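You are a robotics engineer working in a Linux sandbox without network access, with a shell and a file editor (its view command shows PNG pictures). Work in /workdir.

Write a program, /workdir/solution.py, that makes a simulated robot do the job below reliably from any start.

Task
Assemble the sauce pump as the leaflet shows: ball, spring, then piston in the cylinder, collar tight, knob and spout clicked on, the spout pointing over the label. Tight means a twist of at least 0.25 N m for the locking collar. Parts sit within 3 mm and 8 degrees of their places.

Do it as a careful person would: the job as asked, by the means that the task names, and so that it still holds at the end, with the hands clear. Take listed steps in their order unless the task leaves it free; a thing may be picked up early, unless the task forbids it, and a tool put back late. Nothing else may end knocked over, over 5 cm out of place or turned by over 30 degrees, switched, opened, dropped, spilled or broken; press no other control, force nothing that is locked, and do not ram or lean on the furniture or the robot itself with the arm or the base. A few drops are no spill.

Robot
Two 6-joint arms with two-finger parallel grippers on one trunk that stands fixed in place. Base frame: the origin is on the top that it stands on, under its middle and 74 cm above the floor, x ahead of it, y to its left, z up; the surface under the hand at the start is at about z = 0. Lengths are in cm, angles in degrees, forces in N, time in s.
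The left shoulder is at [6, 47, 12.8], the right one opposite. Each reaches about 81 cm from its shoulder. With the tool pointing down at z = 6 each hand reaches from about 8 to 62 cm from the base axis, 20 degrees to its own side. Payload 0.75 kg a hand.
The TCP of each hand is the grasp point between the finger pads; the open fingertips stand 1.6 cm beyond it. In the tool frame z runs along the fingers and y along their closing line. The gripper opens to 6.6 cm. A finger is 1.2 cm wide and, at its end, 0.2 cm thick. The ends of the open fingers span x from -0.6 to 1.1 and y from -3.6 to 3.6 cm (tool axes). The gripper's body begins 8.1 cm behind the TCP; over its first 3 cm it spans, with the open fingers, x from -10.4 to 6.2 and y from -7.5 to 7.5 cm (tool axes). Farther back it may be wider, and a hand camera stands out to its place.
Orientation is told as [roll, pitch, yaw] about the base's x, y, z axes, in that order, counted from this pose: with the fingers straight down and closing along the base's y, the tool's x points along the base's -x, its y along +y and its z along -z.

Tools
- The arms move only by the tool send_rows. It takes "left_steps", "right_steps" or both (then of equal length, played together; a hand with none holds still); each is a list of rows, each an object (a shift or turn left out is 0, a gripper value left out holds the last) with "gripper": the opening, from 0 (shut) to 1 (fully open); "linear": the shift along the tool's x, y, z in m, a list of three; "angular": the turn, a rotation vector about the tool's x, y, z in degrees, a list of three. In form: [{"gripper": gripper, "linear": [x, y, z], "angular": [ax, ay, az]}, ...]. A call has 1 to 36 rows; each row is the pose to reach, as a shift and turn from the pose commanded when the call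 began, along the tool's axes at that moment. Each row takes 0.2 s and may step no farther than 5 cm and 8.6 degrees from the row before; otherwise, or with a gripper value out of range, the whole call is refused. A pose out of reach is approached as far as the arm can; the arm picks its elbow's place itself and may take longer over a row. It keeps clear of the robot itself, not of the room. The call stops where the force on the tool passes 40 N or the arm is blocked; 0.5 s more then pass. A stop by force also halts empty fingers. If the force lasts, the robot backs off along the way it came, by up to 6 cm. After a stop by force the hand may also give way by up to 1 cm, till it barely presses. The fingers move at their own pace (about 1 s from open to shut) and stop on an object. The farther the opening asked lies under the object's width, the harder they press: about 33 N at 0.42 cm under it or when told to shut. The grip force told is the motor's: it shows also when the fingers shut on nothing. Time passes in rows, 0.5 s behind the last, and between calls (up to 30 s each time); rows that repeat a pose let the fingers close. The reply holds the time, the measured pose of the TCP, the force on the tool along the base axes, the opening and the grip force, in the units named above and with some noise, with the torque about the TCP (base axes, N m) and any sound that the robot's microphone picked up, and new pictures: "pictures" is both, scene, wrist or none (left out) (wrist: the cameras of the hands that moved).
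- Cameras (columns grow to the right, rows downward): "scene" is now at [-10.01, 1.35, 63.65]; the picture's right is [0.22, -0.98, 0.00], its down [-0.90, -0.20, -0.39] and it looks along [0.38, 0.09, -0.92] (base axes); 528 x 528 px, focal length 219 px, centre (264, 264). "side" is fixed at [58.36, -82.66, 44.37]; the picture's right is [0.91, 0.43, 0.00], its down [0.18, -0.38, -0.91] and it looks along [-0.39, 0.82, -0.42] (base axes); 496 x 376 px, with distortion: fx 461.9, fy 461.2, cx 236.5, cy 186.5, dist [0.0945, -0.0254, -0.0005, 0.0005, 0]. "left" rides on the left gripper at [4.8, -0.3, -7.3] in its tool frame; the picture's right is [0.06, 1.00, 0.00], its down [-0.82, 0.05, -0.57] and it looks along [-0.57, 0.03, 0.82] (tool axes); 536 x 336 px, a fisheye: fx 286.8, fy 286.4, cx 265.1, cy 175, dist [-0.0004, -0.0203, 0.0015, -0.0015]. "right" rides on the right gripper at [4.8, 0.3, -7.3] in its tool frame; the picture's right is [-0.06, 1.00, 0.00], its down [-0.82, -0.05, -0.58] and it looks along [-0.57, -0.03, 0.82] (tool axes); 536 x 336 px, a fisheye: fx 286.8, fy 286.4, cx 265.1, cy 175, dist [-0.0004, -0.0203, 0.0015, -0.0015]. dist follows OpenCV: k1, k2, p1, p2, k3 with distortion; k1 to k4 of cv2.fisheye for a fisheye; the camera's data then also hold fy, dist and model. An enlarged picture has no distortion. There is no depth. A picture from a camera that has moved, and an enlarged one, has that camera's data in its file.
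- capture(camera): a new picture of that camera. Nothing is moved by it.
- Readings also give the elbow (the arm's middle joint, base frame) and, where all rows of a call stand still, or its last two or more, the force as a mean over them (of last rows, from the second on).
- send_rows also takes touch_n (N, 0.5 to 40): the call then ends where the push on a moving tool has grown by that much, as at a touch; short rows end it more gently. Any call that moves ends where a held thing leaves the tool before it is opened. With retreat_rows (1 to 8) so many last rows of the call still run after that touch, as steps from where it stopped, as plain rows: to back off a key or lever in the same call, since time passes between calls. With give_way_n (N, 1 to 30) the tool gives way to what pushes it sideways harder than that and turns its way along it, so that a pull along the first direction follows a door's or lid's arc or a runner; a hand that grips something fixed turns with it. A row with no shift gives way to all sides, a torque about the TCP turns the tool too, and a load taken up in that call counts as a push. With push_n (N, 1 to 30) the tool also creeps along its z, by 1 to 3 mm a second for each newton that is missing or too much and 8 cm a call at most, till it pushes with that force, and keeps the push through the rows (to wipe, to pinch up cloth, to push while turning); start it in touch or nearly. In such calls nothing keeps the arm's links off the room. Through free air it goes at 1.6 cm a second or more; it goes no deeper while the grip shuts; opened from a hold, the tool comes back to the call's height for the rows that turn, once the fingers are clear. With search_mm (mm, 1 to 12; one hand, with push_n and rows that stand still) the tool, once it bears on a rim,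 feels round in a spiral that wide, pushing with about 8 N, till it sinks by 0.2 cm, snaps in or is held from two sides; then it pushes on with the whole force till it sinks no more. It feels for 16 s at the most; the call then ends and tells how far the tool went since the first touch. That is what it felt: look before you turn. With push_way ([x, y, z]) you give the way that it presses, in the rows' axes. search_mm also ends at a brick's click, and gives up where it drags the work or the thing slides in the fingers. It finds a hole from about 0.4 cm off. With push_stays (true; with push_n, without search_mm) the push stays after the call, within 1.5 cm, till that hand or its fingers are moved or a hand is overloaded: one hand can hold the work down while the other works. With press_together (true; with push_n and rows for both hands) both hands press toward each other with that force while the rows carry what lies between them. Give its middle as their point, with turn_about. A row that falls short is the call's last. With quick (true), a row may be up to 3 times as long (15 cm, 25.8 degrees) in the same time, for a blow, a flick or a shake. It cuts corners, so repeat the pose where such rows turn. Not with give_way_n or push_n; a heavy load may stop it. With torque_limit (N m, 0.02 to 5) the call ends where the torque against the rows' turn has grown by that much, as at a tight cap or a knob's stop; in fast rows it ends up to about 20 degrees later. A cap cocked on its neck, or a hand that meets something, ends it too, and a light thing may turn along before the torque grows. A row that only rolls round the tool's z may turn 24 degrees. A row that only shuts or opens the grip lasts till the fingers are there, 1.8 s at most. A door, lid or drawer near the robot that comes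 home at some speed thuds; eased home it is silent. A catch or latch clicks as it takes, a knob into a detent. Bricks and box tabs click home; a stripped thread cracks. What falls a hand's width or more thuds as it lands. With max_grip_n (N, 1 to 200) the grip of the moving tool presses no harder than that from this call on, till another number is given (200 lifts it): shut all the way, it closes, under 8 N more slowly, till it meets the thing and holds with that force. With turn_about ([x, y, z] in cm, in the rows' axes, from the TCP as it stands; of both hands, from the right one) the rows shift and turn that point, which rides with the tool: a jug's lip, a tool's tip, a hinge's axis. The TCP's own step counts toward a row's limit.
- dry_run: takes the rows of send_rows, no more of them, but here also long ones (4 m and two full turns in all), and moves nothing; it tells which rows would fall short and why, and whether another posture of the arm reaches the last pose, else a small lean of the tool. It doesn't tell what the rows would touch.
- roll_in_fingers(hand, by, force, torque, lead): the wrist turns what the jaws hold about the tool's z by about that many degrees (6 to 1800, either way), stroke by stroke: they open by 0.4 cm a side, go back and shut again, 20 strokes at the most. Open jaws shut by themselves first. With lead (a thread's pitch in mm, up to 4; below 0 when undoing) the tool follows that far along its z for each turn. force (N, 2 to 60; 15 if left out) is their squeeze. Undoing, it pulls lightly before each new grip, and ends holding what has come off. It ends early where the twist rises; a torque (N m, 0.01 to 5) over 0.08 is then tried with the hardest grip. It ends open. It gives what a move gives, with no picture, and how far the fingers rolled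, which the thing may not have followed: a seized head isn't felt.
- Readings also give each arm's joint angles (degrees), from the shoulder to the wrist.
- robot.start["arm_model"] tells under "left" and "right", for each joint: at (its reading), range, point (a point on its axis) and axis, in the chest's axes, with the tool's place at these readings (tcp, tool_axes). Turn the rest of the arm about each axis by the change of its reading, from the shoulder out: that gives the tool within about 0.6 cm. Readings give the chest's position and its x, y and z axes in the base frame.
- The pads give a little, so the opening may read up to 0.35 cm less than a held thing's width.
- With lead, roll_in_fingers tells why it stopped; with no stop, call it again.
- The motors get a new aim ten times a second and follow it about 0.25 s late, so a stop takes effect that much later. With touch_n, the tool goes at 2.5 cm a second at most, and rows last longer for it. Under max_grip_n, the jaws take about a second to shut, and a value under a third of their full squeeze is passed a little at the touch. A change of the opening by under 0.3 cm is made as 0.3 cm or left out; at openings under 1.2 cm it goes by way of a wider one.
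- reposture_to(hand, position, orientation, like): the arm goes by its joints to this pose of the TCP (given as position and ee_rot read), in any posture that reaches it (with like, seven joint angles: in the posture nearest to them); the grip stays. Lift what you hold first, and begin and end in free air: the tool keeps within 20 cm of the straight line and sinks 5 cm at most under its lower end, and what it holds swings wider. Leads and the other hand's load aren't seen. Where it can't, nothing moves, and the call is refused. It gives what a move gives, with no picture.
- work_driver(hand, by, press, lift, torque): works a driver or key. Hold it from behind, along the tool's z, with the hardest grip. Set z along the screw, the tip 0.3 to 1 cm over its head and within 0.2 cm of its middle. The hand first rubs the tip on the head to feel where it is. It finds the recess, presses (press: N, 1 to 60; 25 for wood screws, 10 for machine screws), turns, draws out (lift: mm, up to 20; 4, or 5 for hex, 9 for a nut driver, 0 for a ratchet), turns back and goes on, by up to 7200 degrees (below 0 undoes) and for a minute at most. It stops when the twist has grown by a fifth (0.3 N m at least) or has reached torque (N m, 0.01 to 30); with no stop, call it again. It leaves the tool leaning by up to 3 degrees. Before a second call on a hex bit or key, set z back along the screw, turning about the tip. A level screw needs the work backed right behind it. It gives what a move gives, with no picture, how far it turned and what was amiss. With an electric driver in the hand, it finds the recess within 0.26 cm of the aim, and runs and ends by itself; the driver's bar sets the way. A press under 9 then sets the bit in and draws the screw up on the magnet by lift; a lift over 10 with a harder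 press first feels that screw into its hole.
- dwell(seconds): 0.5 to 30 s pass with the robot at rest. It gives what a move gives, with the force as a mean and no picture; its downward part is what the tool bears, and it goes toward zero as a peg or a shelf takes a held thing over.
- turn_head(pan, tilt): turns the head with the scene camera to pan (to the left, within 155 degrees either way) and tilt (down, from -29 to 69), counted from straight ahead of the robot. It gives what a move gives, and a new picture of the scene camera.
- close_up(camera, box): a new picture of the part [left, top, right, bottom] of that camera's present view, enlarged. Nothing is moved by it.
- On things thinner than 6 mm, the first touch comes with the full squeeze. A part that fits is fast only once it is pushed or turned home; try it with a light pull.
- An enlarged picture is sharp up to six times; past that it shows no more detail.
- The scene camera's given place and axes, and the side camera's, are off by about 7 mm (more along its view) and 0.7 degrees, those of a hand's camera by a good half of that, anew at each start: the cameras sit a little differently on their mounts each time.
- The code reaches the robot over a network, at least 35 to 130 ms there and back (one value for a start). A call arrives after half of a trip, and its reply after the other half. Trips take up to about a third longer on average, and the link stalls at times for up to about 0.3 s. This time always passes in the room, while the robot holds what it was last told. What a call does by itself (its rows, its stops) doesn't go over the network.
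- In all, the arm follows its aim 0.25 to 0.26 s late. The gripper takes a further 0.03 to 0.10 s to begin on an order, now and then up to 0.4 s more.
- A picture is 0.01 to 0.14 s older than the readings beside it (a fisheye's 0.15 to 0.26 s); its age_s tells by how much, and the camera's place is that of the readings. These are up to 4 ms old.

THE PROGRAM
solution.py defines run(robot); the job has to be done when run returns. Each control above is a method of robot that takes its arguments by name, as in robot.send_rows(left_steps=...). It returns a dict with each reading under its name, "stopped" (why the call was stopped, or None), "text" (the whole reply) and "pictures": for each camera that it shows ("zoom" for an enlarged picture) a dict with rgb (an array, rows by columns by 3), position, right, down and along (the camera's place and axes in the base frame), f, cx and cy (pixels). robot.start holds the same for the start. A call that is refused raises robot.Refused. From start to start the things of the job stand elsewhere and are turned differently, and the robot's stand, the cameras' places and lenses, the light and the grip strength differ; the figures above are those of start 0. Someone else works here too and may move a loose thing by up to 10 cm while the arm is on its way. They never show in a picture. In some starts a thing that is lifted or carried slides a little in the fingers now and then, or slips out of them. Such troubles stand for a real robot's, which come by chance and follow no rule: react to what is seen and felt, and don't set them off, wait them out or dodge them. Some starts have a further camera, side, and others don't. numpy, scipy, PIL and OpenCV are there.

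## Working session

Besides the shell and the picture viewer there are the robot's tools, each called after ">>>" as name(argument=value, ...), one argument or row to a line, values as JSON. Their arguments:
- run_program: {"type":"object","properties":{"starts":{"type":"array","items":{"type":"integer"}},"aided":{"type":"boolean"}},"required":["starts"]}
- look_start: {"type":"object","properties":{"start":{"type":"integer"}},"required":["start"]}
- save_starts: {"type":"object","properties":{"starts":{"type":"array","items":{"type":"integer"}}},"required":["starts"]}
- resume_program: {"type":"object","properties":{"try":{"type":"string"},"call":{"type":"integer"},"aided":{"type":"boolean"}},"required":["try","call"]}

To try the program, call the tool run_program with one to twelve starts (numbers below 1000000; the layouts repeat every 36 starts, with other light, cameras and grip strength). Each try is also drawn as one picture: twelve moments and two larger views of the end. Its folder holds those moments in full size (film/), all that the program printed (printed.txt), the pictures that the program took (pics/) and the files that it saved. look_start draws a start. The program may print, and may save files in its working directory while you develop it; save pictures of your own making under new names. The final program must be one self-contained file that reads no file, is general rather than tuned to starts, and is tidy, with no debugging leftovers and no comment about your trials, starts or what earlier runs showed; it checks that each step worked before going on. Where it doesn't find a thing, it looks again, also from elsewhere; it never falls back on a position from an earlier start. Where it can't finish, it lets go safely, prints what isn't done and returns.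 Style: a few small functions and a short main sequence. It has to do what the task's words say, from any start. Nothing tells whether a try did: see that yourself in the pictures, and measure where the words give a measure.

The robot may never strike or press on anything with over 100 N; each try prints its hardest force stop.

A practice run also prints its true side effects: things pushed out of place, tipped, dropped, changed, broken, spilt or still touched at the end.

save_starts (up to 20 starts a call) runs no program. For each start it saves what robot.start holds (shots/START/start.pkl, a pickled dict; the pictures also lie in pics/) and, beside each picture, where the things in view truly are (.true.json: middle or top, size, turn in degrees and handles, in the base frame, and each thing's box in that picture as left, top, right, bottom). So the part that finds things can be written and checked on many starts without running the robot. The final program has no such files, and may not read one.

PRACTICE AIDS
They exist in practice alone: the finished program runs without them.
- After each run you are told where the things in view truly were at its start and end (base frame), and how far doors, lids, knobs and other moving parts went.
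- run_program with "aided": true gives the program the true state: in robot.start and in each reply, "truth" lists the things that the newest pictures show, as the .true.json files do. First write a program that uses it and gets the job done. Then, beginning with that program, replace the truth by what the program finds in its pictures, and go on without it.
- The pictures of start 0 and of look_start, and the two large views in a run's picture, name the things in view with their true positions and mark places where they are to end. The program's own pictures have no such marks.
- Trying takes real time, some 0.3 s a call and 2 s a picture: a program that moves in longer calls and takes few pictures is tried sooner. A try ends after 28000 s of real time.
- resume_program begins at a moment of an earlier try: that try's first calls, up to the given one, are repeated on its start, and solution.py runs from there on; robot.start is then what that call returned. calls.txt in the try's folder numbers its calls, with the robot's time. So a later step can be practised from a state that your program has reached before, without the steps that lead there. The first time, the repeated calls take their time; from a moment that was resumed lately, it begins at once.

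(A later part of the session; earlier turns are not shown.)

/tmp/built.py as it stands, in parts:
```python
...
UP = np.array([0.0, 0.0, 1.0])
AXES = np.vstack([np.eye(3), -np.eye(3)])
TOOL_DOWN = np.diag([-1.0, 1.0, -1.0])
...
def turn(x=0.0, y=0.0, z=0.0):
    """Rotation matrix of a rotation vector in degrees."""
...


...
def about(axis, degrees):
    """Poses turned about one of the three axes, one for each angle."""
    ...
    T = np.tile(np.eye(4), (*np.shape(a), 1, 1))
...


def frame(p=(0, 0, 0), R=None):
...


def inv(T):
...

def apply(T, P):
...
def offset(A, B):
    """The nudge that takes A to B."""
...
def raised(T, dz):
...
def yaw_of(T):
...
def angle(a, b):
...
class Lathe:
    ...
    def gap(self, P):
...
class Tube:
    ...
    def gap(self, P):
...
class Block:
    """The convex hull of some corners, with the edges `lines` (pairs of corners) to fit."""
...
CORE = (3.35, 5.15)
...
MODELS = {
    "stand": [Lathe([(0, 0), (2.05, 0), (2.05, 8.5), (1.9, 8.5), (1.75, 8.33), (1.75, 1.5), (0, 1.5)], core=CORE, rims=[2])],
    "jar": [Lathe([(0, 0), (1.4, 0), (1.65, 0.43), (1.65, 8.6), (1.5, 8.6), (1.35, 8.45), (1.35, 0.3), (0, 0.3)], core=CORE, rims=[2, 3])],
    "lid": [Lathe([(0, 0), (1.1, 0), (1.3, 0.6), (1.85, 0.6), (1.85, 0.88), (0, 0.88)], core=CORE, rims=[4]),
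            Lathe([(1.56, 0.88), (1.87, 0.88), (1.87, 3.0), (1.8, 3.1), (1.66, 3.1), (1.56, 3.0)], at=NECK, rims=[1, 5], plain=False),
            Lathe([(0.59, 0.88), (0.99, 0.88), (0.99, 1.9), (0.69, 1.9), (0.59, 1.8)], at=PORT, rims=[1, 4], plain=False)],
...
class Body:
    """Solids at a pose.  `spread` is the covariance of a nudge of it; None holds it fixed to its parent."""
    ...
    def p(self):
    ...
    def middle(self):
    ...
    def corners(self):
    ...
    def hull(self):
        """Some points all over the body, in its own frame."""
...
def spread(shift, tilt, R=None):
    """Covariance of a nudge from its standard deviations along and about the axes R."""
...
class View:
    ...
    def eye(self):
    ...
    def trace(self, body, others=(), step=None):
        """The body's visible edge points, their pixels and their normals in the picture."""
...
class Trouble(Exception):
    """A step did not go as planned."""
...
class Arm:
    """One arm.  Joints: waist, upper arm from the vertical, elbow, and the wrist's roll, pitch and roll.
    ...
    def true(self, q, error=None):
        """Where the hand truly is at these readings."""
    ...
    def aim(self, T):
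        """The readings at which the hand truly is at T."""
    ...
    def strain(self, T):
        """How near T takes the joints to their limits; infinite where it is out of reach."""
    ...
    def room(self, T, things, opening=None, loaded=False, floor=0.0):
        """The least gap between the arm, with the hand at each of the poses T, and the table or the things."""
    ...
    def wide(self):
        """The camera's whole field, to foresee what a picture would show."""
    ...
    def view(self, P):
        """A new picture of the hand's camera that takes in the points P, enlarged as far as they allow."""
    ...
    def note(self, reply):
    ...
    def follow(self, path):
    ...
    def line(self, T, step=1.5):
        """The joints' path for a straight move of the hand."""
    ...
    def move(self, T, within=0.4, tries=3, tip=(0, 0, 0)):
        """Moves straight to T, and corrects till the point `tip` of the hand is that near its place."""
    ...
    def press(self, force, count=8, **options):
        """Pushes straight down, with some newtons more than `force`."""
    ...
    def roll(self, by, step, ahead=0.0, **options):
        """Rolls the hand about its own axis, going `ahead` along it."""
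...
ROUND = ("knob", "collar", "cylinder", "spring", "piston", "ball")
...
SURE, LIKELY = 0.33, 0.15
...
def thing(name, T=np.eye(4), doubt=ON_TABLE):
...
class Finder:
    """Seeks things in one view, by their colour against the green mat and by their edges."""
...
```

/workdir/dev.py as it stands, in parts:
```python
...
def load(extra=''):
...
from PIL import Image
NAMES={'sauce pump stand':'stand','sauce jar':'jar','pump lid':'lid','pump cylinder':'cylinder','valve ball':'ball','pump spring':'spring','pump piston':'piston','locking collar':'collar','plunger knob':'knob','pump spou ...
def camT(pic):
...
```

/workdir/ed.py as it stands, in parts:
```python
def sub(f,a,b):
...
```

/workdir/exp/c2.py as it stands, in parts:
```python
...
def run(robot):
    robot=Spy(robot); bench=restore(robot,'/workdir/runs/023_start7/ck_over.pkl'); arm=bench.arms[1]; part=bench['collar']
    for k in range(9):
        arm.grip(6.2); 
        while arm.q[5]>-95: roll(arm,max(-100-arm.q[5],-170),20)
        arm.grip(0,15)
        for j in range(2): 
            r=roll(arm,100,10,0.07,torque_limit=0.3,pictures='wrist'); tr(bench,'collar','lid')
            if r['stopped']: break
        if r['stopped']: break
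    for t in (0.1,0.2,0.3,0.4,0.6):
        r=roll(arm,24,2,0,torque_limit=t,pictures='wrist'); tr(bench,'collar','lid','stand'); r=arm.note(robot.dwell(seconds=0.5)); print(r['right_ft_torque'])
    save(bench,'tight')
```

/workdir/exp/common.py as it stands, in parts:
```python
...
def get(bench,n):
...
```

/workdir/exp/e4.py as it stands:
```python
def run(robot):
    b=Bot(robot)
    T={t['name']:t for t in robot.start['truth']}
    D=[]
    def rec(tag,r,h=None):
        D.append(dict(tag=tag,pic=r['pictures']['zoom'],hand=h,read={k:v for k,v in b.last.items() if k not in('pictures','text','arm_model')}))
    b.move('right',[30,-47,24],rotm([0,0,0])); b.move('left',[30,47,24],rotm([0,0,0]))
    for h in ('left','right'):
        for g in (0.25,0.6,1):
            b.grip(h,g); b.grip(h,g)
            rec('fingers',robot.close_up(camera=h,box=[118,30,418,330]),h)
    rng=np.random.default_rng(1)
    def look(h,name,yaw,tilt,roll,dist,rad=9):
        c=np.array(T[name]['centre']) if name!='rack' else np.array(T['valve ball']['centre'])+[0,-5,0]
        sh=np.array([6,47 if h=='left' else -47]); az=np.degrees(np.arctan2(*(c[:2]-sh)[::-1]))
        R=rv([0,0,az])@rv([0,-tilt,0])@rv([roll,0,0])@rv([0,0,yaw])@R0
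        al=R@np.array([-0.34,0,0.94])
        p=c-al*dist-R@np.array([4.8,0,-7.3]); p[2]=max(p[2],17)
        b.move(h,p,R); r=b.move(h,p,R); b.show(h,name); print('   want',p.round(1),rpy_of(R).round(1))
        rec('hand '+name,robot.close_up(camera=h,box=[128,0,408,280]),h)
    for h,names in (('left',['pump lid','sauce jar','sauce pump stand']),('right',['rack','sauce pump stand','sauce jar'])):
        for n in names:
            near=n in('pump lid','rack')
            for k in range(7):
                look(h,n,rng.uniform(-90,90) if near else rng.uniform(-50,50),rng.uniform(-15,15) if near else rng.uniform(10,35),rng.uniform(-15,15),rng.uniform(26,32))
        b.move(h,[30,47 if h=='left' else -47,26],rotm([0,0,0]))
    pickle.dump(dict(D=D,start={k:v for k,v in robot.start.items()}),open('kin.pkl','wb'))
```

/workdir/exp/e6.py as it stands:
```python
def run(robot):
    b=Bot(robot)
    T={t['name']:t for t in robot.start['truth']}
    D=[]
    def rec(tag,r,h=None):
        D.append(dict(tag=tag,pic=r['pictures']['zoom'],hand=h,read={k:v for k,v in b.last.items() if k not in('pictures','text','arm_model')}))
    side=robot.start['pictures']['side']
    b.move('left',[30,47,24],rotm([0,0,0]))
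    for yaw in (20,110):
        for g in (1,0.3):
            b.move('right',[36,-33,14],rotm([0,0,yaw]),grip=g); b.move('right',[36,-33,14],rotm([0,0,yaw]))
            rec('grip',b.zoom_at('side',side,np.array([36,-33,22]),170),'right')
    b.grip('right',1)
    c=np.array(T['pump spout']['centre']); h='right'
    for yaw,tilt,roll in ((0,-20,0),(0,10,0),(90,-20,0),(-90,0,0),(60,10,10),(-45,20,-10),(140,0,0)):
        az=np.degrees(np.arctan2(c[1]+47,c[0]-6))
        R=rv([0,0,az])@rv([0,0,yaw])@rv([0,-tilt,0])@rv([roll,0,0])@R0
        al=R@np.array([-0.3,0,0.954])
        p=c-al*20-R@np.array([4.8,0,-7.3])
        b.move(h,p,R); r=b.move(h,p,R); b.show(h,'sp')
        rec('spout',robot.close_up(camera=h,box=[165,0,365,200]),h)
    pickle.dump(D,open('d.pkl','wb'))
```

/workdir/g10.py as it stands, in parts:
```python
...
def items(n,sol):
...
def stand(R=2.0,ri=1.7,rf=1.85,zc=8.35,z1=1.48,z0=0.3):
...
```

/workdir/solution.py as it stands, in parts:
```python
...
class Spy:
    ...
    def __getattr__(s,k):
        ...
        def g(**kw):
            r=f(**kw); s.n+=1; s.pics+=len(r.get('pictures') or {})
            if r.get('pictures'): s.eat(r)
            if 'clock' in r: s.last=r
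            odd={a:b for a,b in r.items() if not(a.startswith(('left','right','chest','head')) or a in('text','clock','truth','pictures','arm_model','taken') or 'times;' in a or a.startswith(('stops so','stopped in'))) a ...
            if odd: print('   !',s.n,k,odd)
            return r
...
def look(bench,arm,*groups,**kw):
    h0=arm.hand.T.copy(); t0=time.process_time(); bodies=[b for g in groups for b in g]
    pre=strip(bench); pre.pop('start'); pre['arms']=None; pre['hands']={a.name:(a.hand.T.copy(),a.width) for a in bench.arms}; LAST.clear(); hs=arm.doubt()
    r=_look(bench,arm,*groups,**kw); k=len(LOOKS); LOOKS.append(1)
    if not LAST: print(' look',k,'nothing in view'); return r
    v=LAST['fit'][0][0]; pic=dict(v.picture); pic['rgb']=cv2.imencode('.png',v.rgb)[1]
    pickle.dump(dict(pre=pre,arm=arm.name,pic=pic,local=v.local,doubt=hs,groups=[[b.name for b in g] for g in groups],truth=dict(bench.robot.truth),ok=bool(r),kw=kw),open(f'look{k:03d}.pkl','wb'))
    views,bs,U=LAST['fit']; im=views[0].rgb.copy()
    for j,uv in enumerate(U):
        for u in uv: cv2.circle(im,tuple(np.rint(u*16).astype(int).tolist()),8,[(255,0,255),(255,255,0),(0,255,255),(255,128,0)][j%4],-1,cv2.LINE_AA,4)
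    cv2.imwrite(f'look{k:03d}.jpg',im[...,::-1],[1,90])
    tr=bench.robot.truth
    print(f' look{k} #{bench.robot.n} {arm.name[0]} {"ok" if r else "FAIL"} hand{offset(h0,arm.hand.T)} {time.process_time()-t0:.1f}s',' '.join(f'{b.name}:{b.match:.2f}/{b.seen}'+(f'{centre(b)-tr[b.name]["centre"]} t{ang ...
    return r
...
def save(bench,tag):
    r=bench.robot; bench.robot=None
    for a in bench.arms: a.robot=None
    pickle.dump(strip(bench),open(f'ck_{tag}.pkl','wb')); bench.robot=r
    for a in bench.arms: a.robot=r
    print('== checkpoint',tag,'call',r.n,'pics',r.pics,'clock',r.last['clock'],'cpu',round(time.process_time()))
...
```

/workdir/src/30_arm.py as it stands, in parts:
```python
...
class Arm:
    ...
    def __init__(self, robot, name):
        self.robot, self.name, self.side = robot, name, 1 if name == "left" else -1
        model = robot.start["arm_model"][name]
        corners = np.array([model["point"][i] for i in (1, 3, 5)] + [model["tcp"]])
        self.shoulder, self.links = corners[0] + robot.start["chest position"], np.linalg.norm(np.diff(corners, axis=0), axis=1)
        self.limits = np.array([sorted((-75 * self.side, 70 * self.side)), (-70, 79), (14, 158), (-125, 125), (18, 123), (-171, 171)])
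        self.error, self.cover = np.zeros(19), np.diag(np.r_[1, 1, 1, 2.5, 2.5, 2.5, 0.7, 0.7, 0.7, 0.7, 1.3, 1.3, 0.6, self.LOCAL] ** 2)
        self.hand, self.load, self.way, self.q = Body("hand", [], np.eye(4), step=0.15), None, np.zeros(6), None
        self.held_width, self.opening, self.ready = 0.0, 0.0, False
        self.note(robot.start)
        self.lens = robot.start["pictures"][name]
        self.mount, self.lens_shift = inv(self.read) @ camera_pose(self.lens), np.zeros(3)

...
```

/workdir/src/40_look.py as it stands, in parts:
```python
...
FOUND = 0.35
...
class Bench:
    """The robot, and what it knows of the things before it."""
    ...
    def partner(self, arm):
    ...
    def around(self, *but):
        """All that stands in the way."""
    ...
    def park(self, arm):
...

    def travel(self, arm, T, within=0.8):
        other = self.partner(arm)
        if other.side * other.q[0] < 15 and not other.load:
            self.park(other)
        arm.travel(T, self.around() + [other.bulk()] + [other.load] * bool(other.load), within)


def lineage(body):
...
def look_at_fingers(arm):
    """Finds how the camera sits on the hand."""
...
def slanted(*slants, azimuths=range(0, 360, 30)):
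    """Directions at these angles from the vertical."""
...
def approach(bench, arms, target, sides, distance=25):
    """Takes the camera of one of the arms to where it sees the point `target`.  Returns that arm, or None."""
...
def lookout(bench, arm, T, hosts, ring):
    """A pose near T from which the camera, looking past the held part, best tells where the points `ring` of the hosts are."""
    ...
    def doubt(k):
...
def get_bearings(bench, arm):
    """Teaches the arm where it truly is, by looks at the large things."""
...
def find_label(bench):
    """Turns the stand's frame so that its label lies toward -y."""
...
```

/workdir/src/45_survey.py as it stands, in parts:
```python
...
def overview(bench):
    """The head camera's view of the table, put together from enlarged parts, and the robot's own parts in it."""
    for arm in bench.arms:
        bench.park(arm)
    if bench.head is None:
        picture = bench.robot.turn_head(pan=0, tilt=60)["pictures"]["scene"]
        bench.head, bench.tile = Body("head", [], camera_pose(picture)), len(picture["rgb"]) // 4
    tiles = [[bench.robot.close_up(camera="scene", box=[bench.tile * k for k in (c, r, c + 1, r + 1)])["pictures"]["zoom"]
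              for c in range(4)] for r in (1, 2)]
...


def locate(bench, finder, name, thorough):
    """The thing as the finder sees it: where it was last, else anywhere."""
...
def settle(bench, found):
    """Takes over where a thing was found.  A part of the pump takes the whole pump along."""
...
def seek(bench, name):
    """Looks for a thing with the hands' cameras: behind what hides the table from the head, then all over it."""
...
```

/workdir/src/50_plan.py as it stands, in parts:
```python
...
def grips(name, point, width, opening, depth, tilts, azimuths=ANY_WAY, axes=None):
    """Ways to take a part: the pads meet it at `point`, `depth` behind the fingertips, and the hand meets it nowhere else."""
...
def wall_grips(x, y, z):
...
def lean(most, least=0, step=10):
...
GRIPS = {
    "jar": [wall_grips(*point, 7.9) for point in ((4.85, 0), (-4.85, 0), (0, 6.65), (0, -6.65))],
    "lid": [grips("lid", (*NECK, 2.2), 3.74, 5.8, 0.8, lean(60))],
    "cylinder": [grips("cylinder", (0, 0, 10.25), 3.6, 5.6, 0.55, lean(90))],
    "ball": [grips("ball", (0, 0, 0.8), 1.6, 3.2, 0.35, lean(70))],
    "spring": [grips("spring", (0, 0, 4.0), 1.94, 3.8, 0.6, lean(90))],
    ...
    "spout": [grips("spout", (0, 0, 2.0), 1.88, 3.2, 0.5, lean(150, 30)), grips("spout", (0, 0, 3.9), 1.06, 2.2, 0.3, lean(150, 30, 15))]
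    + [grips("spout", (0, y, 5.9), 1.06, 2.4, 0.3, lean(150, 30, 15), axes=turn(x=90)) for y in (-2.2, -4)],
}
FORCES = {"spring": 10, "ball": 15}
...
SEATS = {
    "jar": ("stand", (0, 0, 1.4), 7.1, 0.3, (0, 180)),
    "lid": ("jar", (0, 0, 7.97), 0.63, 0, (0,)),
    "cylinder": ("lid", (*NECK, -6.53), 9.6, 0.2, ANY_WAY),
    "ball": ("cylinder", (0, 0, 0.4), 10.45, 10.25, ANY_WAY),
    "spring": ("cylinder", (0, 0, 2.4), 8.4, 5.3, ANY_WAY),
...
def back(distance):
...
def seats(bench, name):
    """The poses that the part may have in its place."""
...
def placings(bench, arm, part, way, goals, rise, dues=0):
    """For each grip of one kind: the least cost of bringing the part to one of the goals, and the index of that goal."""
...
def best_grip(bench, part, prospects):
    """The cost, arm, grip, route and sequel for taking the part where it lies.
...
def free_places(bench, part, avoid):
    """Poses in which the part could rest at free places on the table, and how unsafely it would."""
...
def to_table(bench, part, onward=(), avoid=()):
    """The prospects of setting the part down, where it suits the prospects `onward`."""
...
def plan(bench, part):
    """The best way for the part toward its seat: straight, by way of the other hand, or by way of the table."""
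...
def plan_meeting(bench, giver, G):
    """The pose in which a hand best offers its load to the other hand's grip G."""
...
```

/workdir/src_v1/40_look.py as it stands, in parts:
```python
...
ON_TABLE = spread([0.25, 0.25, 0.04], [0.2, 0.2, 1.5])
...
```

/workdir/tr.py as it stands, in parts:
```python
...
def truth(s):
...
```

```bash
cd /workdir; export OMP_NUM_THREADS=1; python3 - <<'E'
from ed import sub
sub('src/50_plan.py','''    + [grips("spout", (0, y, 5.9), 1.06, 2.4, 0.3, lean(150, 30, 15), axes=turn(x=90)) for y in (-2.2, -4)],''',
'''    + [grips("spout", (0, y, 5.9), 1.06, 2.4, 0.3, lean(150, 30, 15), axes=turn(x=90)) for y in (-2.4, -4)]
    + [grips("spout", (0, -2, 5.9), 1.06, 2.4, 0.12, [t for t in lean(145, 35, 5) if abs(abs(t) - 90) > 30], (0, 180), turn(x=90))],''')
E
cat > src/60_steps.py <<'E'

# ---------------------------------------------------------------- handling things

BORNE = 11


def held(arm):
    """The held part, as a group to look at."""
    arm.load.spread = spread([0.25, 0.08, 0.25], [1, 4, 1.5], arm.hand.T[:3, :3])
    return [arm.load]


def attach(body, parent):
    T, body.parent = body.T, parent
    body.T = T


def close_on(bench, arm, part, grip, force):
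    """Brings the fingers round the part, steering by the hand's camera, and shuts them."""
    G, width, arm.opening = grip
    arm.grip(arm.opening)
    bench.travel(arm, part.T @ G @ back(6))
    group = lineage(part) + [body for body in bench.around(part) if body.name == "rack" and body.gap(part.middle[None])[0] < 4]
    if part.parent is None:
        part.spread = part.spread + spread([0.6, 0.6, 0], 0)
    for distance in (2.8, 1.6):
        if not look(bench, arm, group, margin=distance - 0.7):
            if part.parent is None and part.name != "stand":
                del bench.things[part.name]
            raise Trouble(f"the {part.name} is not where it was")
        arm.move(part.T @ G @ back(distance), 0.15, 2)
    for distance in (0.8, 0.3, 0, 0):
        if arm.borne < BORNE or distance == 0.8:
            arm.move(part.T @ G @ back(distance), 0.08, 1)
    arm.held_width = arm.grip(0, force)
    if abs(arm.held_width - width + 0.1) > min(0.4, 0.55 * width):
        raise Trouble(f"the fingers missed the {part.name}")


def take(bench, arm, part, grip):
    close_on(bench, arm, part, grip, FORCES.get(part.name, 200))
    attach(part, arm.hand)
    arm.load, arm.ready = part, False


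def let_go(arm):
    """Opens the fingers and draws them back."""
    arm.grip(max(arm.opening, arm.width))
    if arm.load and arm.load.parent is arm.hand:
        attach(arm.load, None)
        arm.load.spread = ON_TABLE
    arm.load = None
    arm.move(next((T for d in (5, 3, 1.5) if np.isfinite(arm.strain(T := arm.hand.T @ back(d)))), arm.hand.T), tries=1)


def lift(bench, arm):
    """Lifts the hand, and what it holds, clear of everything."""
    poses = np.array([raised(arm.hand.T, dz) for dz in range(3, 16)])
    poses = poses[np.isfinite(arm.strain(poses))]
    if len(poses):
        arm.move(poses[np.argmax(arm.room(poses, bench.around(), loaded=True) > 1.2)], tries=1)


def lower(arm, T, guided=0.0):
    """Lowers the hand to T, or till something bears it, and returns how far it stays above.

    Within the height `guided` above T the hand is not steered sideways any more.
    """
    lost, left = 0.0, arm.hand.p[2] - T[2, 3]
    while left > 0.12 and lost < 1.5:
        step = np.clip(left, 0.2, 0.35)
        arm.follow(arm.line(raised(T, left - step) if left > guided else raised(arm.hand.T, -step)))
        was, left = left, arm.hand.p[2] - T[2, 3]
        lost = max(lost + step - (was - left), 0) if arm.borne < BORNE else np.inf
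    return left


def set_down(bench, arm, T):
    """Puts the held part on the table, in the pose T."""
    part = arm.load
    bench.travel(arm, raised(T @ inv(part.local), 3))
    look(bench, arm, held(arm))
    arm.move(raised(T @ inv(part.local), 1.2), 0.3)
    lower(arm, raised(T @ inv(part.local), -1.2))
    arm.press(1, 3)
    let_go(arm)
    part.T = frame(part.p * [1, 1, 0] + T[2, 3] * UP, T[:3, :3])


def hand_over(bench, giver, G):
    """Passes the held part to the other hand, which takes it by the grip G."""
    part, taker = giver.load, bench.partner(giver)
    bench.travel(giver, plan_meeting(bench, giver, G))
    if not look(bench, giver, held(giver)):
        raise Trouble(f"the {part.name} is not to be seen in the fingers")
    giver.hand.spread = giver.doubt() + spread(0.3, 0.5)
    take(bench, taker, part, (G, *GRIPS[part.name][0][1:]))
    let_go(giver)
    bench.park(giver)
    return taker


def pick(bench, part, choice):
    """Picks the part up as chosen; sets it down again or passes it on if that is its route.  Returns the arm that then has it."""
    _, arm, grip, route, sequel = choice
    if arm is None:
        raise Trouble(f"no hand gets at the {part.name}")
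    take(bench, arm, part, grip)
    lift(bench, arm)
    if route == "table":
        return set_down(bench, arm, sequel)
    return hand_over(bench, arm, sequel) if route == "hand" else arm


def fetch(bench, name):
    """Gets the part into a hand that can bring it to its seat, and returns that arm."""
    arm = next((arm for arm in bench.arms if arm.load), None)
    for _ in range(4):
        if arm is None:
            part = examine(bench, name)
            arm = pick(bench, part, plan(bench, part))
    if arm is None:
        raise Trouble(f"no grip suits the {name}")
    arm.ready = True
    return arm


def recover(bench):
    """After a failed step: frees the hands, but for a part that is ready for its seat, and looks over the table anew."""
    for arm in sorted(bench.arms, key=lambda arm: bool(arm.load)):
        if arm.load and arm.grip(0, FORCES.get(arm.load.name, 200)) < 0.5 * arm.held_width and arm.load.name != "stand":
            del bench.things[arm.load.name]
            arm.load = None
        if not arm.load or arm.load.name == "stand":
            let_go(arm)
        lift(bench, arm)
    survey(bench)
    for arm in bench.arms:
        if arm.load and not arm.ready:
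            poses, dues = free_places(bench, arm.load, [])
            cost, goal = placings(bench, arm, arm.load, (inv(arm.load.local)[None], arm.width, arm.opening), poses, 2, dues)
            if np.isfinite(cost[0]):
                set_down(bench, arm, poses[goal[0]])


# ---------------------------------------------------------------- the steps of the job

# part: how far it may lie off its seat sideways, upward and by tilt, and how much play it has there sideways, by tilt and by turn
FITS = {
    "jar": ((0.4, 0.3, 2.5), (0.05, 0.1, 0.5)), "lid": ((0.5, 0.25, 2.5), (0.15, 0.1, 1.5)), "cylinder": ((0.4, 0.4, 5), (0.06, 0.3, 0.1)),
    "piston": ((0.4, 0.6, 8), (0.05, 1.5, 0.1)), "collar": ((0.5, 0.45, 6), (0.1, 0.5, 0.1)), "knob": ((0.5, 0.45, 8), (0.05, 1, 0.1)),
    "spout": ((0.4, 0.45, 8), (0.05, 1, 2)),
}


def insert(bench, arm):
    """Lowers the held part into its seat, as far as the height at which it is let go."""
    part = arm.load
    host, _, entry, low, _ = SEATS[part.name]
    guide = bench["piston" if part.name == "collar" else host]
    cost, (k,) = placings(bench, arm, part, (inv(part.local)[None], arm.width, arm.width), raised(seats(bench, part.name), low), entry - low)
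    if not np.isfinite(cost[0]):
        arm.ready = False
        raise Trouble(f"the {part.name} sits badly in the fingers")

    def goal(height):
        seat = seats(bench, part.name)[k]
        if part.name == "collar":
            seat[:2, 3] = apply(guide.T, 7.8 * UP)[:2]
        return raised(seat, height) @ inv(part.local)

    ring = apply(goal(entry) @ part.local, (hull := part.hull())[hull[:, 2] < hull[:, 2].min() + 1])
    bench.travel(arm, lookout(bench, arm, goal(entry + 2.5), lineage(guide)[:2], ring))
    if not look(bench, arm, lineage(guide), held(arm)):
        raise Trouble(f"the {part.name} or the {guide.name} is not to be seen")
    arm.move(raised(goal(entry + 2.5), max(arm.hand.p[2] - goal(entry + 2.5)[2, 3], 0) / 2), 0.3)
    arm.move(goal(entry + 2.0), 0.2)
    lower(arm, goal(entry + 1.0))
    look(bench, arm, held(arm) + lineage(guide))
    while arm.room(goal(low)[None], bench.around())[0] < 0 and low < entry - 0.3:
        low += 0.1
    arm.move(goal(entry + 0.6), 0.08, 3, part.local[:3, 3])
    for searches in range(3, -1, -1):
        if lower(arm, goal(low), entry - low - 0.5) < 0.4:
            return
        if not searches or part.name in ("jar", "lid", "ball", "spring"):
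            raise Trouble(f"the {part.name} does not go in")
        arm.press(3, 3, search_mm=4)


def click(arm):
    """Pushes the held part home, harder and harder till it is heard to snap."""
    for force in (4, 10, 16, 20, 24, 28):
        if "snap" in str(arm.press(force).get("heard")):
            break
    arm.press(1)


def inspect(bench, arm, part, height):
    """Looks at the part in its seat, and makes sure that it sits there at that height."""
    (sideways, upward, tilt), (play, wobble, twist) = FITS[part.name]
    place = np.add(SEATS[part.name][1], height * UP)
    part.spread = spread([0.2, 0.2, 0.4], [3, 3, 3 if part.name in ROUND else 5])
    for sides in (slanted(35, 45), slanted(15, 55, azimuths=range(15, 360, 60))):
        if approach(bench, [arm], part.middle, sides, 24) and look(bench, arm, lineage(part), margin=1.5):
            miss, slant, yaw = part.local[:3, 3] - place, angle(part.local[:3, 2], UP), yaw_of(part.local)
            if np.hypot(*miss[:2]) < sideways and abs(miss[2]) < upward and slant < tilt and (part.name != "spout" or abs(yaw) < 6):
                part.local, part.spread = frame(place + miss * [0.7, 0.7, 0], turn(z=yaw)), spread([play, play, 0.02], [wobble, wobble, twist])
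                return True
    if part.match > FOUND:
        raise Trouble(f"the {part.name} does not sit right")
    return False


def look_into(bench, arm, part):
    """Looks down the cylinder's bore for the part."""
    cylinder = bench["cylinder"]
    mouth, part.spread = apply(cylinder.T, 10.8 * UP), spread(0.06, 0.3)
    for _ in range(2):
        if approach(bench, [arm], mouth, UP[None], 14) and look(bench, arm, lineage(cylinder)):
            arm.move(frame((mouth - arm.wide().eye) * [1, 1, 0]) @ arm.hand.T, 0.1, 2)
            if look(bench, arm, lineage(part) + [cylinder], margin=2):
                return True
    return False


def put_in(bench, name):
    """Takes one part to its seat, and checks that it is there."""
    arm = fetch(bench, name)
    part, (host, place, *_) = arm.load, SEATS[name]
    insert(bench, arm)
    if name in ("knob", "spout"):
        click(arm)
    let_go(arm)
    attach(part, bench[host])
    height = 0.8 * (name == "collar")
    part.local = frame(place + height * UP, turn(z=yaw_of(part.local)))
    if not (inspect(bench, arm, part, height) if name in FITS else look_into(bench, arm, part)):
        del bench.things[name]
        survey(bench)
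        if name in bench.things and bench[name].score > SURE:
            raise Trouble(f"the {name} has fallen on the table")
        bench.things[name] = part
        print(f"The {name} was let go in its seat and is nowhere on the table, but cannot be seen there.")


def stroke_room(bench, arm, collar):
    """The cost of turning the collar with this arm, the hand's pose where a stroke begins, and how far it may go."""
    T, angles = frame(apply(collar.T, 2.3 * UP), TOOL_DOWN), np.arange(-120, 121, 10)
    poses = T @ about(2, angles - arm.aim(T)[5])
    free = np.isfinite(arm.strain(poses @ back(6))) & (arm.room(poses, bench.around(collar), 6.2) > 0.5)
    first, count = max(((k, np.argmin(np.r_[free[k:], False])) for k in range(len(angles))), key=lambda run: run[1])
    return arm.strain(poses[12]) + 300 / max(10 * count - 30, 1e-3), poses[first], min(10 * count - 10, 220)


def tighten(bench):
    """Turns the collar till the fingers, which grip it moderately, begin to slip on it."""
    collar = bench["collar"]
    (cost, T, stroke), arm = min([(stroke_room(bench, arm, collar), arm) for arm in bench.arms], key=lambda pair: pair[0][0])
    if cost > 100:
        raise Trouble("there is no room to turn the collar")
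    close_on(bench, arm, collar, (inv(collar.T) @ T, 5.0, 6.6), 15)
    first, turned, twist = arm.q[5], 0, 0
    while twist < 0.35 and turned < 2400:
        if arm.q[5] > first + stroke - 25:
            arm.grip(6.3)
            arm.roll(first - arm.q[5], 20)
            arm.grip(0, 15)
        was, by = arm.q[5], min(first + stroke - arm.q[5], 110)
        if arm.roll(by, 10, 0.0007 * by, torque_limit=0.3)["stopped"]:
            twist = arm.roll(18, 2)[arm.name + "_ft_torque"][2]
        turned += arm.q[5] - was
    let_go(arm)
    collar.local = frame(SEATS["collar"][1])
    if twist < 0.35 or not inspect(bench, arm, collar, 0):
        raise Trouble("the collar is not tight")


def drag_grips(stand, shift):
    """Pinches of the stand's wall on the line through its middle: the one for pulling and the one for pushing it."""
    way = stand.T[:3, :3].T @ shift
    way = way[:2] / np.max(np.abs(way[:2]) / np.add(CORE, 1.9))
    point = np.where(np.abs(way) > np.add(CORE, 1.89), way, np.clip(way, 0.4 - np.array(CORE), np.array(CORE) - 0.4))
    return [wall_grips(*sign * point, 7.5) for sign in (1, -1)]


def bring_near(bench):
    """Slides the stand to where the arms reach it well, unless it stands there already."""
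    for _ in range(5):
        stand, (shift, blockers) = bench["stand"], plan_shift(bench)
        lane = Body("lane", [Block(np.vstack([stand.corners(), stand.corners() + shift]))], np.eye(4))
        if blockers:
            pick(bench, blockers[0], best_grip(bench, blockers[0], to_table(bench, blockers[0], avoid=[lane])))
            continue
        goal = (frame(shift) @ stand.T)[None]
        _, arm, grip, *_ = best_grip(bench, stand, [(arm, way, due + placings(bench, arm, stand, way, goal, 2)[0], "slide", way[0])
                                                    for arm in bench.arms for way, due in zip(drag_grips(stand, shift), (0, 4)) if shift.any()])
        if arm is None:
            return
        take(bench, arm, stand, grip)
        arm.move(frame(shift) @ arm.hand.T, 1, 2)
        let_go(arm)
        stand.T, stand.spread = frame(stand.p * [1, 1, 0], turn(z=yaw_of(stand.T))), spread([1, 1, 0.04], [0.2, 0.2, 6])
        found = approach(bench, [arm], stand.middle, slanted(0, 20), 28) and look(bench, arm, [stand], margin=4)
        stand.spread = ON_TABLE
        if not found:
            raise Trouble("the stand is not where it was slid to")


def get_ready(bench):
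    survey(bench)
    examine(bench, "stand")
    for arm in bench.arms:
        look_at_fingers(arm)
        get_bearings(bench, arm)
    find_label(bench)


def persist(bench, step, *args):
    """Does one step, and tries again where it goes wrong.  Returns whether it is done."""
    for bench.failures in range(6):
        try:
            if bench.failures:
                recover(bench)
            step(bench, *args)
            return True
        except Trouble as trouble:
            print(f"Trouble: {trouble}.")
    return False


def give_up(bench):
    """Puts down what the hands hold, and takes them out of the way."""
    for arm in bench.arms:
        arm.ready = False
    persist(bench, recover)


def run(robot):
    bench = Bench(robot)
    steps = [("finding the things", get_ready), ("bringing the stand within reach", bring_near)]
    for name in SEATS:
        steps += [(f"fitting the {name}", put_in, name)] + [("tightening the collar", tighten)] * (name == "collar")
    while steps and persist(bench, *steps[0][1:]):
        steps.pop(0)
    if steps:
        give_up(bench)
    persist(bench, Bench.rest)
    print("Not done: " + ", ".join(step[0] for step in steps) + "." if steps else "The pump is assembled.")
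E
cat >> src/45_survey.py <<'E'


def examine(bench, name):
    """The thing.  If it is missing it is sought, and if it does not lie flat it is looked at closely."""
    if name not in bench.things:
        survey(bench)
    if name not in bench.things:
        seek(bench, name)
    part = bench[name]
    if part.parent is None and part.spread[3, 3] > 1:
        arm = approach(bench, bench.arms, part.middle, slanted(0, 15), 24)
        found = arm and locate(bench, Finder(arm.view(part.middle + 9 * AXES), [*bench.around(part), arm.hand]), name, True)
        if found and found.score > LIKELY:
            settle(bench, found)
        for slant in (35, 0) if arm else ():
            part.spread = spread([0.5, 0.5, 1], 8)
            if approach(bench, [arm], part.middle, slanted(slant), 18):
                look(bench, arm, [part], margin=2.5)
        part.spread = spread(0.3, 3)
    return part
E
python3 - <<'E'
from ed import sub
sub('src/40_look.py','''    def travel(self, arm, T, within=0.8):''','''    def rest(self):
        for arm in self.arms:
            self.park(arm)

    def travel(self, arm, T, within=0.8):''')
sub('src/45_survey.py','''    for arm in bench.arms:
        bench.park(arm)
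''','''    bench.rest()
''')
E
cat > exp/dbg.py <<'E'

import pickle, time, os, sys, traceback
np.set_printoptions(precision=2,suppress=True,linewidth=200)
TN={'sauce pump stand':'stand','sauce jar':'jar','pump lid':'lid','pump cylinder':'cylinder','valve ball':'ball','pump spring':'spring','pump piston':'piston','locking collar':'collar','plunger knob':'knob','pump spout':'spout','leaflet':'leaflet'}
LOG=open('log.txt','w'); _print=print
def log(*a): _print(*a,file=LOG,flush=True)
def print(*a): _print(*a); log(*a)
class Spy:
    def __init__(s,robot): s.r=robot; s.start=robot.start; s.Refused=robot.Refused; s.truth={}; s.n=0; s.pics=0; s.eat(robot.start); s.last=robot.start
    def eat(s,r):
        for t in r.get('truth') or []:
            if t['name'] in TN: s.truth[TN[t['name']]]=t
    def __getattr__(s,k):
        f=getattr(s.r,k)
        def g(**kw):
            r=f(**kw); s.n+=1; s.pics+=len(r.get('pictures') or {})
            if r.get('pictures'): s.eat(r)
            if 'clock' in r: s.last=r
            odd={a:b for a,b in r.items() if not(a.startswith(('left','right','chest','head')) or a in('text','clock','truth','pictures','arm_model','taken') or 'times;' in a or a.startswith(('stops so','stopped in'))) and b is not None}
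            if odd: log('   !',s.n,k,str(odd).replace('; the commanded pose is now the measured one',''))
            return r
        return g
HALF=dict(stand=4.25,jar=4.3,lid=1.55,cylinder=5.4,ball=0.8,spring=2.4,piston=3.9,collar=1.4,knob=1.35)
def centre(b): return apply(b.T,(0,-2.9,3.25) if b.name=='spout' else (0,0,HALF.get(b.name,0)))
LOOKED=[]
_look=look; _fit=fit; LAST={}
def fit(views,bodies,others=(),reach=0.6):
    r=_fit(views,bodies,others,reach)
    LAST['fit']=(views,bodies,[v.trace(b,[*bodies,*others])[1] for v in views[:1] for b in bodies] if views[0].rgb.shape[1]<1200 else []); return r
def look(bench,arm,*groups,**kw):
    h0=arm.hand.T.copy(); t0=time.process_time(); bodies=[b for g in groups for b in g]
    pre=strip(bench,False); pre['hands']={a.name:(a.hand.T.copy(),a.width,a.hand.spread) for a in bench.arms}; LAST.clear(); hs=arm.doubt()
    r=_look(bench,arm,*groups,**kw); k=len(LOOKED); LOOKED.append(1)
    if not LAST: log(' look',k,'nothing in view'); return r
    v=LAST['fit'][0][0]; pic=dict(v.picture); pic['rgb']=cv2.imencode('.jpg',v.rgb,[1,97])[1]
    pickle.dump(dict(pre=pre,arm=arm.name,pic=pic,local=v.local,doubt=hs,groups=[[b.name for b in g] for g in groups],truth=dict(bench.robot.truth),ok=bool(r),kw=kw),open(f'look{k:03d}.pkl','wb'))
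    views,bs,U=LAST['fit']; im=views[0].rgb.copy()
    for j,uv in enumerate(U):
        for u in uv: cv2.circle(im,tuple(np.rint(u*16).astype(int).tolist()),8,[(255,0,255),(255,255,0),(0,255,255),(255,128,0)][j%4],-1,cv2.LINE_AA,4)
    cv2.imwrite(f'look{k:03d}.jpg',im[...,::-1],[1,85])
    tr=bench.robot.truth
    log(f' look{k} #{bench.robot.n} {sys._getframe(1).f_code.co_name} {arm.name[0]} {"ok" if r else "FAIL"} hand{offset(h0,arm.hand.T)}',' '.join(f'{b.name}:{b.match:.2f}/{b.seen}'+(f'{centre(b)-tr[b.name]["centre"]}t{angle(b.T[:3,2],UP):.0f}/{tr[b.name]["tilt"]}' if b.name in tr else '') for b in bodies if b.seen))
    return r
def strip(bench,full=True):
    nm=lambda b: None if b is None else next((a.name for a in bench.arms if a.hand is b),b.name)
    d=dict(things={n:(b.local,b.spread,nm(b.parent),b.step) for n,b in bench.things.items()})
    if full: d.update(arms=[{k:(nm(v) if k=='load' else v) for k,v in a.__dict__.items() if k not in('robot','hand','reply','q','read')} for a in bench.arms],start=START.get('s'),head=bench.head and bench.head.T,tile=getattr(bench,'tile',None))
    return d
START={}
def restore(robot,path):
    d=pickle.load(open(path,'rb')); now=robot.start; robot.start=d['start']; START['s']=d['start']; bench=_Bench(robot)
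    for n,(T,sp,par,step) in d['things'].items(): bench.things[n]=Body(n,MODELS[n],T,sp,step=step)
    look_up={**bench.things,**{a.name:a.hand for a in bench.arms},None:None}
    for n,(T,sp,par,step) in d['things'].items(): bench[n].parent=look_up[par]
    for a,s in zip(bench.arms,d['arms']): a.__dict__.update(s); a.load=look_up[s['load']]; a.q=None; a.note(now)
    if d['head'] is not None: bench.head,bench.tile=Body('head',[],d['head']),d['tile']
    return bench
_Bench=Bench
_send=Arm.send; _rows=Arm.rows
def rows(self,rows,**o):
    p0=self.hand.T.copy(); r=_rows(self,rows,**o)
    if 'push_n' in o or 'torque_limit' in o or sys._getframe(1).f_code.co_name in('roll','grip'):
        log(f'    #{self.robot.n} {self.name[0]} {sys._getframe(1).f_code.co_name} {dict((k,v) for k,v in o.items() if k!="push_way")} moved{offset(p0,self.hand.T)} z{self.hand.p[2]:.2f} F{r[self.name+"_ft_force"]} Mz{r[self.name+"_ft_torque"][2]} w{self.width}')
    return r
Arm.rows=rows
def send(self,path,**o):
    T=self.true(path[-1]); q0=self.q; r=_send(self,path,**o)
    log(f'    #{self.robot.n} {self.name[0]} {sys._getframe(3).f_code.co_name}.{sys._getframe(2).f_code.co_name} rows{len(path)} miss{offset(T,self.hand.T)} p{self.hand.p} F{r[self.name+"_ft_force"]} w{self.width}')
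    return r
Arm.send=send
_persist=persist; _plan=plan; _survey=survey; _pick=pick; _inspect=inspect; _shift=plan_shift; _run=run
def rel(bench,n):
    tr=bench.robot.truth
    return f'{n}{tr[n]["centre"]}y{tr[n]["yaw"]}t{tr[n]["tilt"]}' if n in tr else ''
DONE=[]
def persist(bench,step,*args):
    tag='_'.join([step.__name__,*args])
    if RESUME and tag in SKIP: return True
    def wrapped(b,*a):
        try: step(b,*a)
        except Trouble: log(traceback.format_exc(limit=-3)); raise
    r=_persist(bench,wrapped,*args); DONE.append(tag); d=strip(bench); d['done']=list(SKIP)+DONE
    pickle.dump(d,open(f'ck_{tag}.pkl','wb'))
    log('==',tag,r,'call',bench.robot.n,'pics',bench.robot.pics,'clock',bench.robot.last['clock'],'cpu',round(time.process_time()),*[rel(bench,n) for n in args])
    return r
def pick(bench,part,choice):
    c,arm,g,route,seq=choice
    if arm: log('  pick',part.name,arm.name,route,f'cost {c:.1f} w{g[1]} lean {angle((part.T@g[0])[:3,2],-UP):.0f}',arm.aim(part.T@g[0]).round())
    return _pick(bench,part,choice)
def survey(bench):
    _survey(bench); tr=bench.robot.truth
    log('  survey #',bench.robot.n,' '.join(f'{n}:{b.score:.2f}'+(f'{(centre(b)-tr[n]["centre"]).round(1)}' if n in tr and n!='leaflet' else '') for n,b in bench.things.items() if not b.parent))
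def inspect(bench,arm,part,height):
    try: r=_inspect(bench,arm,part,height)
    finally: log('  inspect',part.name,part.local[:3,3]-SEATS[part.name][1],round(yaw_of(part.local),1),rel(bench,part.name))
    return r
def plan_shift(bench):
    r=_shift(bench); log('  shift',r[0],[b.name for b in r[1]],bench['stand'].p); return r
RESUME=None; SKIP=[]
def run(robot):
    global Bench
    robot=Spy(robot); START['s']=robot.start
    if RESUME:
        SKIP.extend(pickle.load(open(RESUME,'rb'))['done']); Bench=lambda r: restore(r,RESUME)
    try: _run(robot)
    except Exception: print(traceback.format_exc(limit=-4))
E
./mk.sh && python3 feas.py 29
```

```text
{'jar': [22, 22, 22, 22], 'lid': [312], 'cylinder': [456, 336], 'ball': [360], 'spring': [456, 432], 'piston': [456, 432], 'collar': [360, 432], 'knob': [360, 432], 'spout': [10, 510, 162, 272, 255, 18]}
29 st[24. -0.] shift[0. 0.]  | spo STUCK 14s
```

>>> run_program(
  starts=[6],
  aided=true,
)

```text
start 6: the program ran to its end; ended at 525 s after 335 calls; force stops 0; side effects: pump ball on the floor; picture: runs/030_start6/film.png
truly, at the start (base frame, cm): sauce pump stand middle [23.2, 9.7, 4.3], turned -24.0 degrees; sauce jar middle [40.4, 6.9, 4.3], turned 79.0 degrees; pump lid middle [46.9, 33.5, 1.6], turned -100.0 degrees; pump cylinder middle [39.3, -36.8, 5.4], turned -51.0 degrees; valve ball middle [28.5, -18.0, 2.8], turned -90.0 degrees; pump spring middle [7.2, -31.7, 2.4], turned 41.0 degrees; pump piston middle [39.0, -22.6, 3.9], turned 95.0 degrees; locking collar middle [19.8, 32.0, 1.4], turned -36.0 degrees; plunger knob middle [32.2, 29.8, 1.4], turned -16.0 degrees; pump spout middle [35.2, -27.8, 0.9], turned -144.0 degrees; leaflet middle [55.7, -25.4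, 13.3], turned -95.0 degrees
truly, at the end (base frame, cm): sauce pump stand middle [23.2, 9.7, 4.3], turned -24.0 degrees; sauce jar middle [23.1, 9.8, 5.7], turned -24.0 degrees; pump lid middle [12.3, 13.6, 4.6], turned 164.0 degrees; pump cylinder middle [9.2, 16.4, 3.3], turned 91.0 degrees; valve ball middle [-124.7, 51.8, -73.2], turned 173.0 degrees; pump spring middle [7.2, -31.7, 2.4], turned 41.0 degrees; pump piston middle [39.0, -22.6, 3.9], turned 95.0 degrees; locking collar middle [19.8, 32.0, 1.4], turned -36.0 degrees; plunger knob middle [32.2, 29.8, 1.4], turned -16.0 degrees; pump spout middle [35.2, -27.8, 0.9], turned -144.0 degrees
solution.py:1715: RuntimeWarning: invalid value encountered in divide
  way = way[:2] / np.max(np.abs(way[:2]) / np.add(CORE, 1.9))
Trouble: the right arm refused to move: row 1 steps farther than a row can; nothing moved.
Trouble: no hand gets at the ball.
Trouble: no hand gets at the ball.
Trouble: no hand gets at the ball.
Trouble: no hand gets at the ball.
Trouble: no hand gets at the ball.
Not done: fitting the ball, fitting the spring, fitting the piston, fitting the collar, tightening the collar, fitting the knob, fitting the spout.
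```

```bash
cd /workdir; f=runs/030_start6/log.txt; grep -v "^    #" $f | cut -c1-250 | head -70
```

```text
  survey # 17 leaflet:0.82 rack:0.78 jar:0.66[-0.   0.1 -0. ] lid:0.68[0.3 0.1 0. ] stand:0.88[-0.1  0.  -0. ] knob:0.73[ 0.   0.1 -0.1] collar:0.68[0.1 0.  0. ] cylinder:0.42[-0.2  0.2 -0. ] spring:0.62[-0.   0.4 -0.1] piston:0.62[-0.2  0.2  0. ] ba
 look0 #21 get_bearings l ok hand[-0.47 -0.19  0.42 -2.59 -1.1  -3.31] stand:0.95/177[-0.14  0.01 -0.04]t0/0
 look1 #24 get_bearings l ok hand[-0.06  0.03 -0.33  0.39 -0.24 -0.89] lid:0.83/275[0.34 0.21 0.01]t1/0
 look2 #27 get_bearings l ok hand[ 0.13  0.04  0.18 -0.42  0.21  0.32] jar:0.71/243[-0.15 -0.03 -0.03]t1/0
 look3 #33 get_bearings r ok hand[-0.52  0.29 -0.09 -1.32  0.19 -0.87] rack:0.88/490
 look4 #37 get_bearings r ok hand[ 0.03 -0.38  0.17 -0.26  0.12  0.27] stand:0.78/180[-0.13  0.13 -0.04]t0/0
 look5 #39 get_bearings r ok hand[-0.06  0.04 -0.44 -0.62  1.14  0.16] jar:0.77/209[-0.23 -0.14 -0.02]t1/0
 look6 #46 find_label l ok hand[-0.05 -0.1   0.2  -0.42 -0.56 -0.38] stand:0.86/121[-0.06  0.07 -0.04]t0/0
 look7 #53 find_label r ok hand[ 0.04 -0.01 -0.11  0.11  0.21 -0.45] stand:0.86/175[-0.12  0.12 -0.04]t0/0
== get_ready True call 53 pics 17 clock 125.2 cpu 15
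  shift [0. 0. 0.] [] [23.09  9.82  0.01]
== bring_near True call 53 pics 17 clock 125.2 cpu 15
  pick jar left seat cost 2.6 w0.3 lean 1 [-45.  44.  58.   1.  80. -40.]
 look8 #62 close_on l ok hand[-0.21 -0.   -0.2  -0.04  1.02  0.01] jar:0.94/102[-0.15 -0.19 -0.03]t0/0
 look9 #64 close_on l ok hand[-0.   -0.05  0.06 -0.22 -0.02 -0.06] jar:0.96/94[-0.18 -0.05 -0.03]t0/0
 look10 #74 insert l ok hand[ 0.2  -0.14  0.06 -0.21 -0.28  0.2 ] stand:0.96/135[-0.17  0.11 -0.05]t0/0 jar:0.81/66[-0.07 -0.02 -0.17]t2/1
 look11 #81 insert l ok hand[ 0.08 -0.08  0.    0.   -0.   -0.  ] jar:0.85/66[-0.06 -0.05 -0.16]t0/1
 look12 #110 inspect l ok hand[ 0.05 -0.04 -0.12  0.15 -0.1  -0.12] jar:0.77/150[-0.04  0.02 -0.03]t1/0 stand:0.89/94[-0.06  0.03 -0.04]t0/0
  inspect jar [-0.04 -0.01  0.  ] 179.9 jar[23.1, 9.7, 5.7]y-24.0t0
== put_in_jar True call 110 pics 22 clock 203.7 cpu 19 jar[23.1, 9.7, 5.7]y-24.0t0
  pick lid left seat cost 1.6 w3.74 lean 1 [-19.  38.  80.   2.  63.  61.]
 look13 #114 close_on l ok hand[ 0.07  0.02 -0.2   0.05  0.15  0.01] lid:0.73/201[ 0.29 -0.03  0.02]t1/0
 look14 #117 close_on l ok hand[ 0.15 -0.06 -0.01  0.07 -0.14  0.  ] lid:0.75/191[ 0.33 -0.17  0.02]t1/0
 look15 #128 insert l ok hand[-0.01 -0.23  0.29 -0.63 -0.22 -0.07] jar:0.79/44[ 0.14  0.08 -0.  ]t0/0 stand:0.49/10[ 0.06  0.06 -0.05]t0/0 lid:0.74/168[0.04 0.1  0.29]t1/0
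 look16 #134 insert l ok hand[-0.   -0.01 -0.01  0.    0.    0.  ] lid:0.77/169[0.03 0.12 0.16]t0/0
 look17 #143 inspect l ok hand[ 0.07  0.03 -0.15  0.28 -0.03 -0.06] lid:0.79/275[0.02 0.15 0.1 ]t0/0 jar:0.77/7[ 0.08  0.19 -0.  ]t0/0 stand:0.77/126[ 0.02  0.1  -0.05]t0/0
  inspect lid [0.02 0.03 0.  ] 179.9 lid[23.1, 9.6, 10.9]y-25.0t0
== put_in_lid True call 143 pics 27 clock 251.3 cpu 24 lid[23.1, 9.6, 10.9]y-25.0t0
  pick cylinder right seat cost 4.5 w3.6 lean 40 [ 38.   5. 119. -50.  51.  98.]
 look18 #152 close_on r ok hand[ 0.02  0.14 -0.01  0.55 -0.27 -0.19] cylinder:0.74/299[-0.1   0.18 -0.01]t0/0
 look19 #154 close_on r ok hand[ 0.04  0.04 -0.03  0.09 -0.02 -0.  ] cylinder:0.77/295[-0.08  0.11 -0.  ]t0/0
 look20 #166 insert r ok hand[ 0.14  0.09 -0.38 -0.38  0.27 -0.04] lid:0.79/278[-0.04  0.15  0.02]t0/0 jar:0.43/4[-0.01  0.19  0.  ]t0/0 stand:0.75/90[-0.05  0.12 -0.04]t0/0 cylinder:0.83/326[-0.15  0.33 -0.09]t1/1
 look21 #171 insert r ok hand[ 0.03  0.06 -0.04 -0.1   0.07  0.02] cylinder:0.82/294[-0.13  0.32 -0.01]t0/1 lid:1.00/16[-0.02  0.18  0.03]t0/0
   ! 195 send_rows {'the right tool went since the first touch': [0.14, -0.43, -0.02]}
 look22 #199 inspect r ok hand[-0.05  0.08 -0.14 -0.24  0.25  0.03] cylinder:0.76/177[-0.24  0.24 -0.06]t0/0 lid:0.76/51[-0.23  0.28  0.03]t0/0
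  inspect cylinder [0.02 0.01 0.  ] 148.9 cylinder[24.2, 11.1, 8.2]y74.0t0
== put_in_cylinder True call 199 pics 32 clock 348.7 cpu 29 cylinder[24.2, 11.1, 8.2]y74.0t0
  pick ball right seat cost 7.3 w1.6 lean 0 [ 52.  23. 101.   0.  55.  -9.]
 look23 #203 close_on r ok hand[ 0.07  0.04  0.05  0.08 -0.22  0.05] ball:0.76/68[-0.07  0.17  0.02]t0/0 rack:0.99/52
 look24 #206 close_on r ok hand[ 0.07  0.03 -0.   -0.02 -0.02  0.01] ball:0.78/68[-0.08  0.31  0.02]t0/0 rack:0.88/8
 look25 #217 insert r ok hand[ 0.    0.08 -0.03 -0.15  0.11  0.03] cylinder:0.69/221[-0.2   0.31  0.04]t0/0 lid:0.80/84[-0.22  0.43  0.02]t0/0 ball:0.82/62[-0.18  0.3   0.2 ]t25/25
 look26 #224 insert r ok hand[ 0.03  0.1  -0.03 -0.06  0.02 -0.  ] ball:0.76/66[-0.13  0.3   0.17]t25/24 cylinder:0.70/108[-0.21  0.26  0.04]t0/0 lid:0.99/10[-0.22  0.4   0.02]t0/0
Traceback (most recent call last):
  File "solution.py", line 736, in send
    return self.rows(rows, **options)
           ~~~~~~~~~^^^^^^^^^^^^^^^^^
  File "solution.py", line 1843, in rows
    p0=self.hand.T.copy(); r=_rows(self,rows,**o)
                             ~~~~~^^^^^^^^^^^^^^^
  File "solution.py", line 726, in rows
    raise Trouble(f"the {self.name} arm refused to move: {refusal}") from None
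<run_path>.Trouble: the right arm refused to move: row 1 steps farther than a row can; nothing moved

Trouble: the right arm refused to move: row 1 steps farther than a row can; nothing moved.
   ! 240 send_rows {'heard': 'thud'}
   ! 241 send_rows {'heard': 'thud, thud, thud, thud'}
   ! 242 send_rows {'heard': 'thud, thud, thud, thud'}
  survey # 254 leaflet:0.91 rack:0.79 stand:0.88[ 0.   0.2 -0. ] knob:0.74[ 0.   0.  -0.1] collar:0.65[0.1 0.  0. ] spring:0.62[-0.   0.4 -0.1] piston:0.62[-0.2  0.2  0. ] spout:0.61[-0.1  0.3 -0.1]
Traceback (most recent call last):
  File "solution.py", line 1554, in fetch
    arm = pick(bench, part, plan(bench, part))
  File "solution.py", line 1871, in pick
    return _pick(bench,part,choice)
  File "solution.py", line 1540, in pick
    raise Trouble(f"no hand gets at the {part.name}")
<run_path>.Trouble: no hand gets at the ball

Trouble: no hand gets at the ball.
  survey # 270 leaflet:0.92 rack:0.79 stand:0.88[ 0.   0.2 -0. ] knob:0.72[ 0.  0. -0.] collar:0.65[0.1 0.  0. ] spring:0.62[-0.   0.4 -0.1] piston:0.62[-0.2  0.2  0. ] spout:0.59[-0.1  0.3 -0.1]
Traceback (most recent call last):
```

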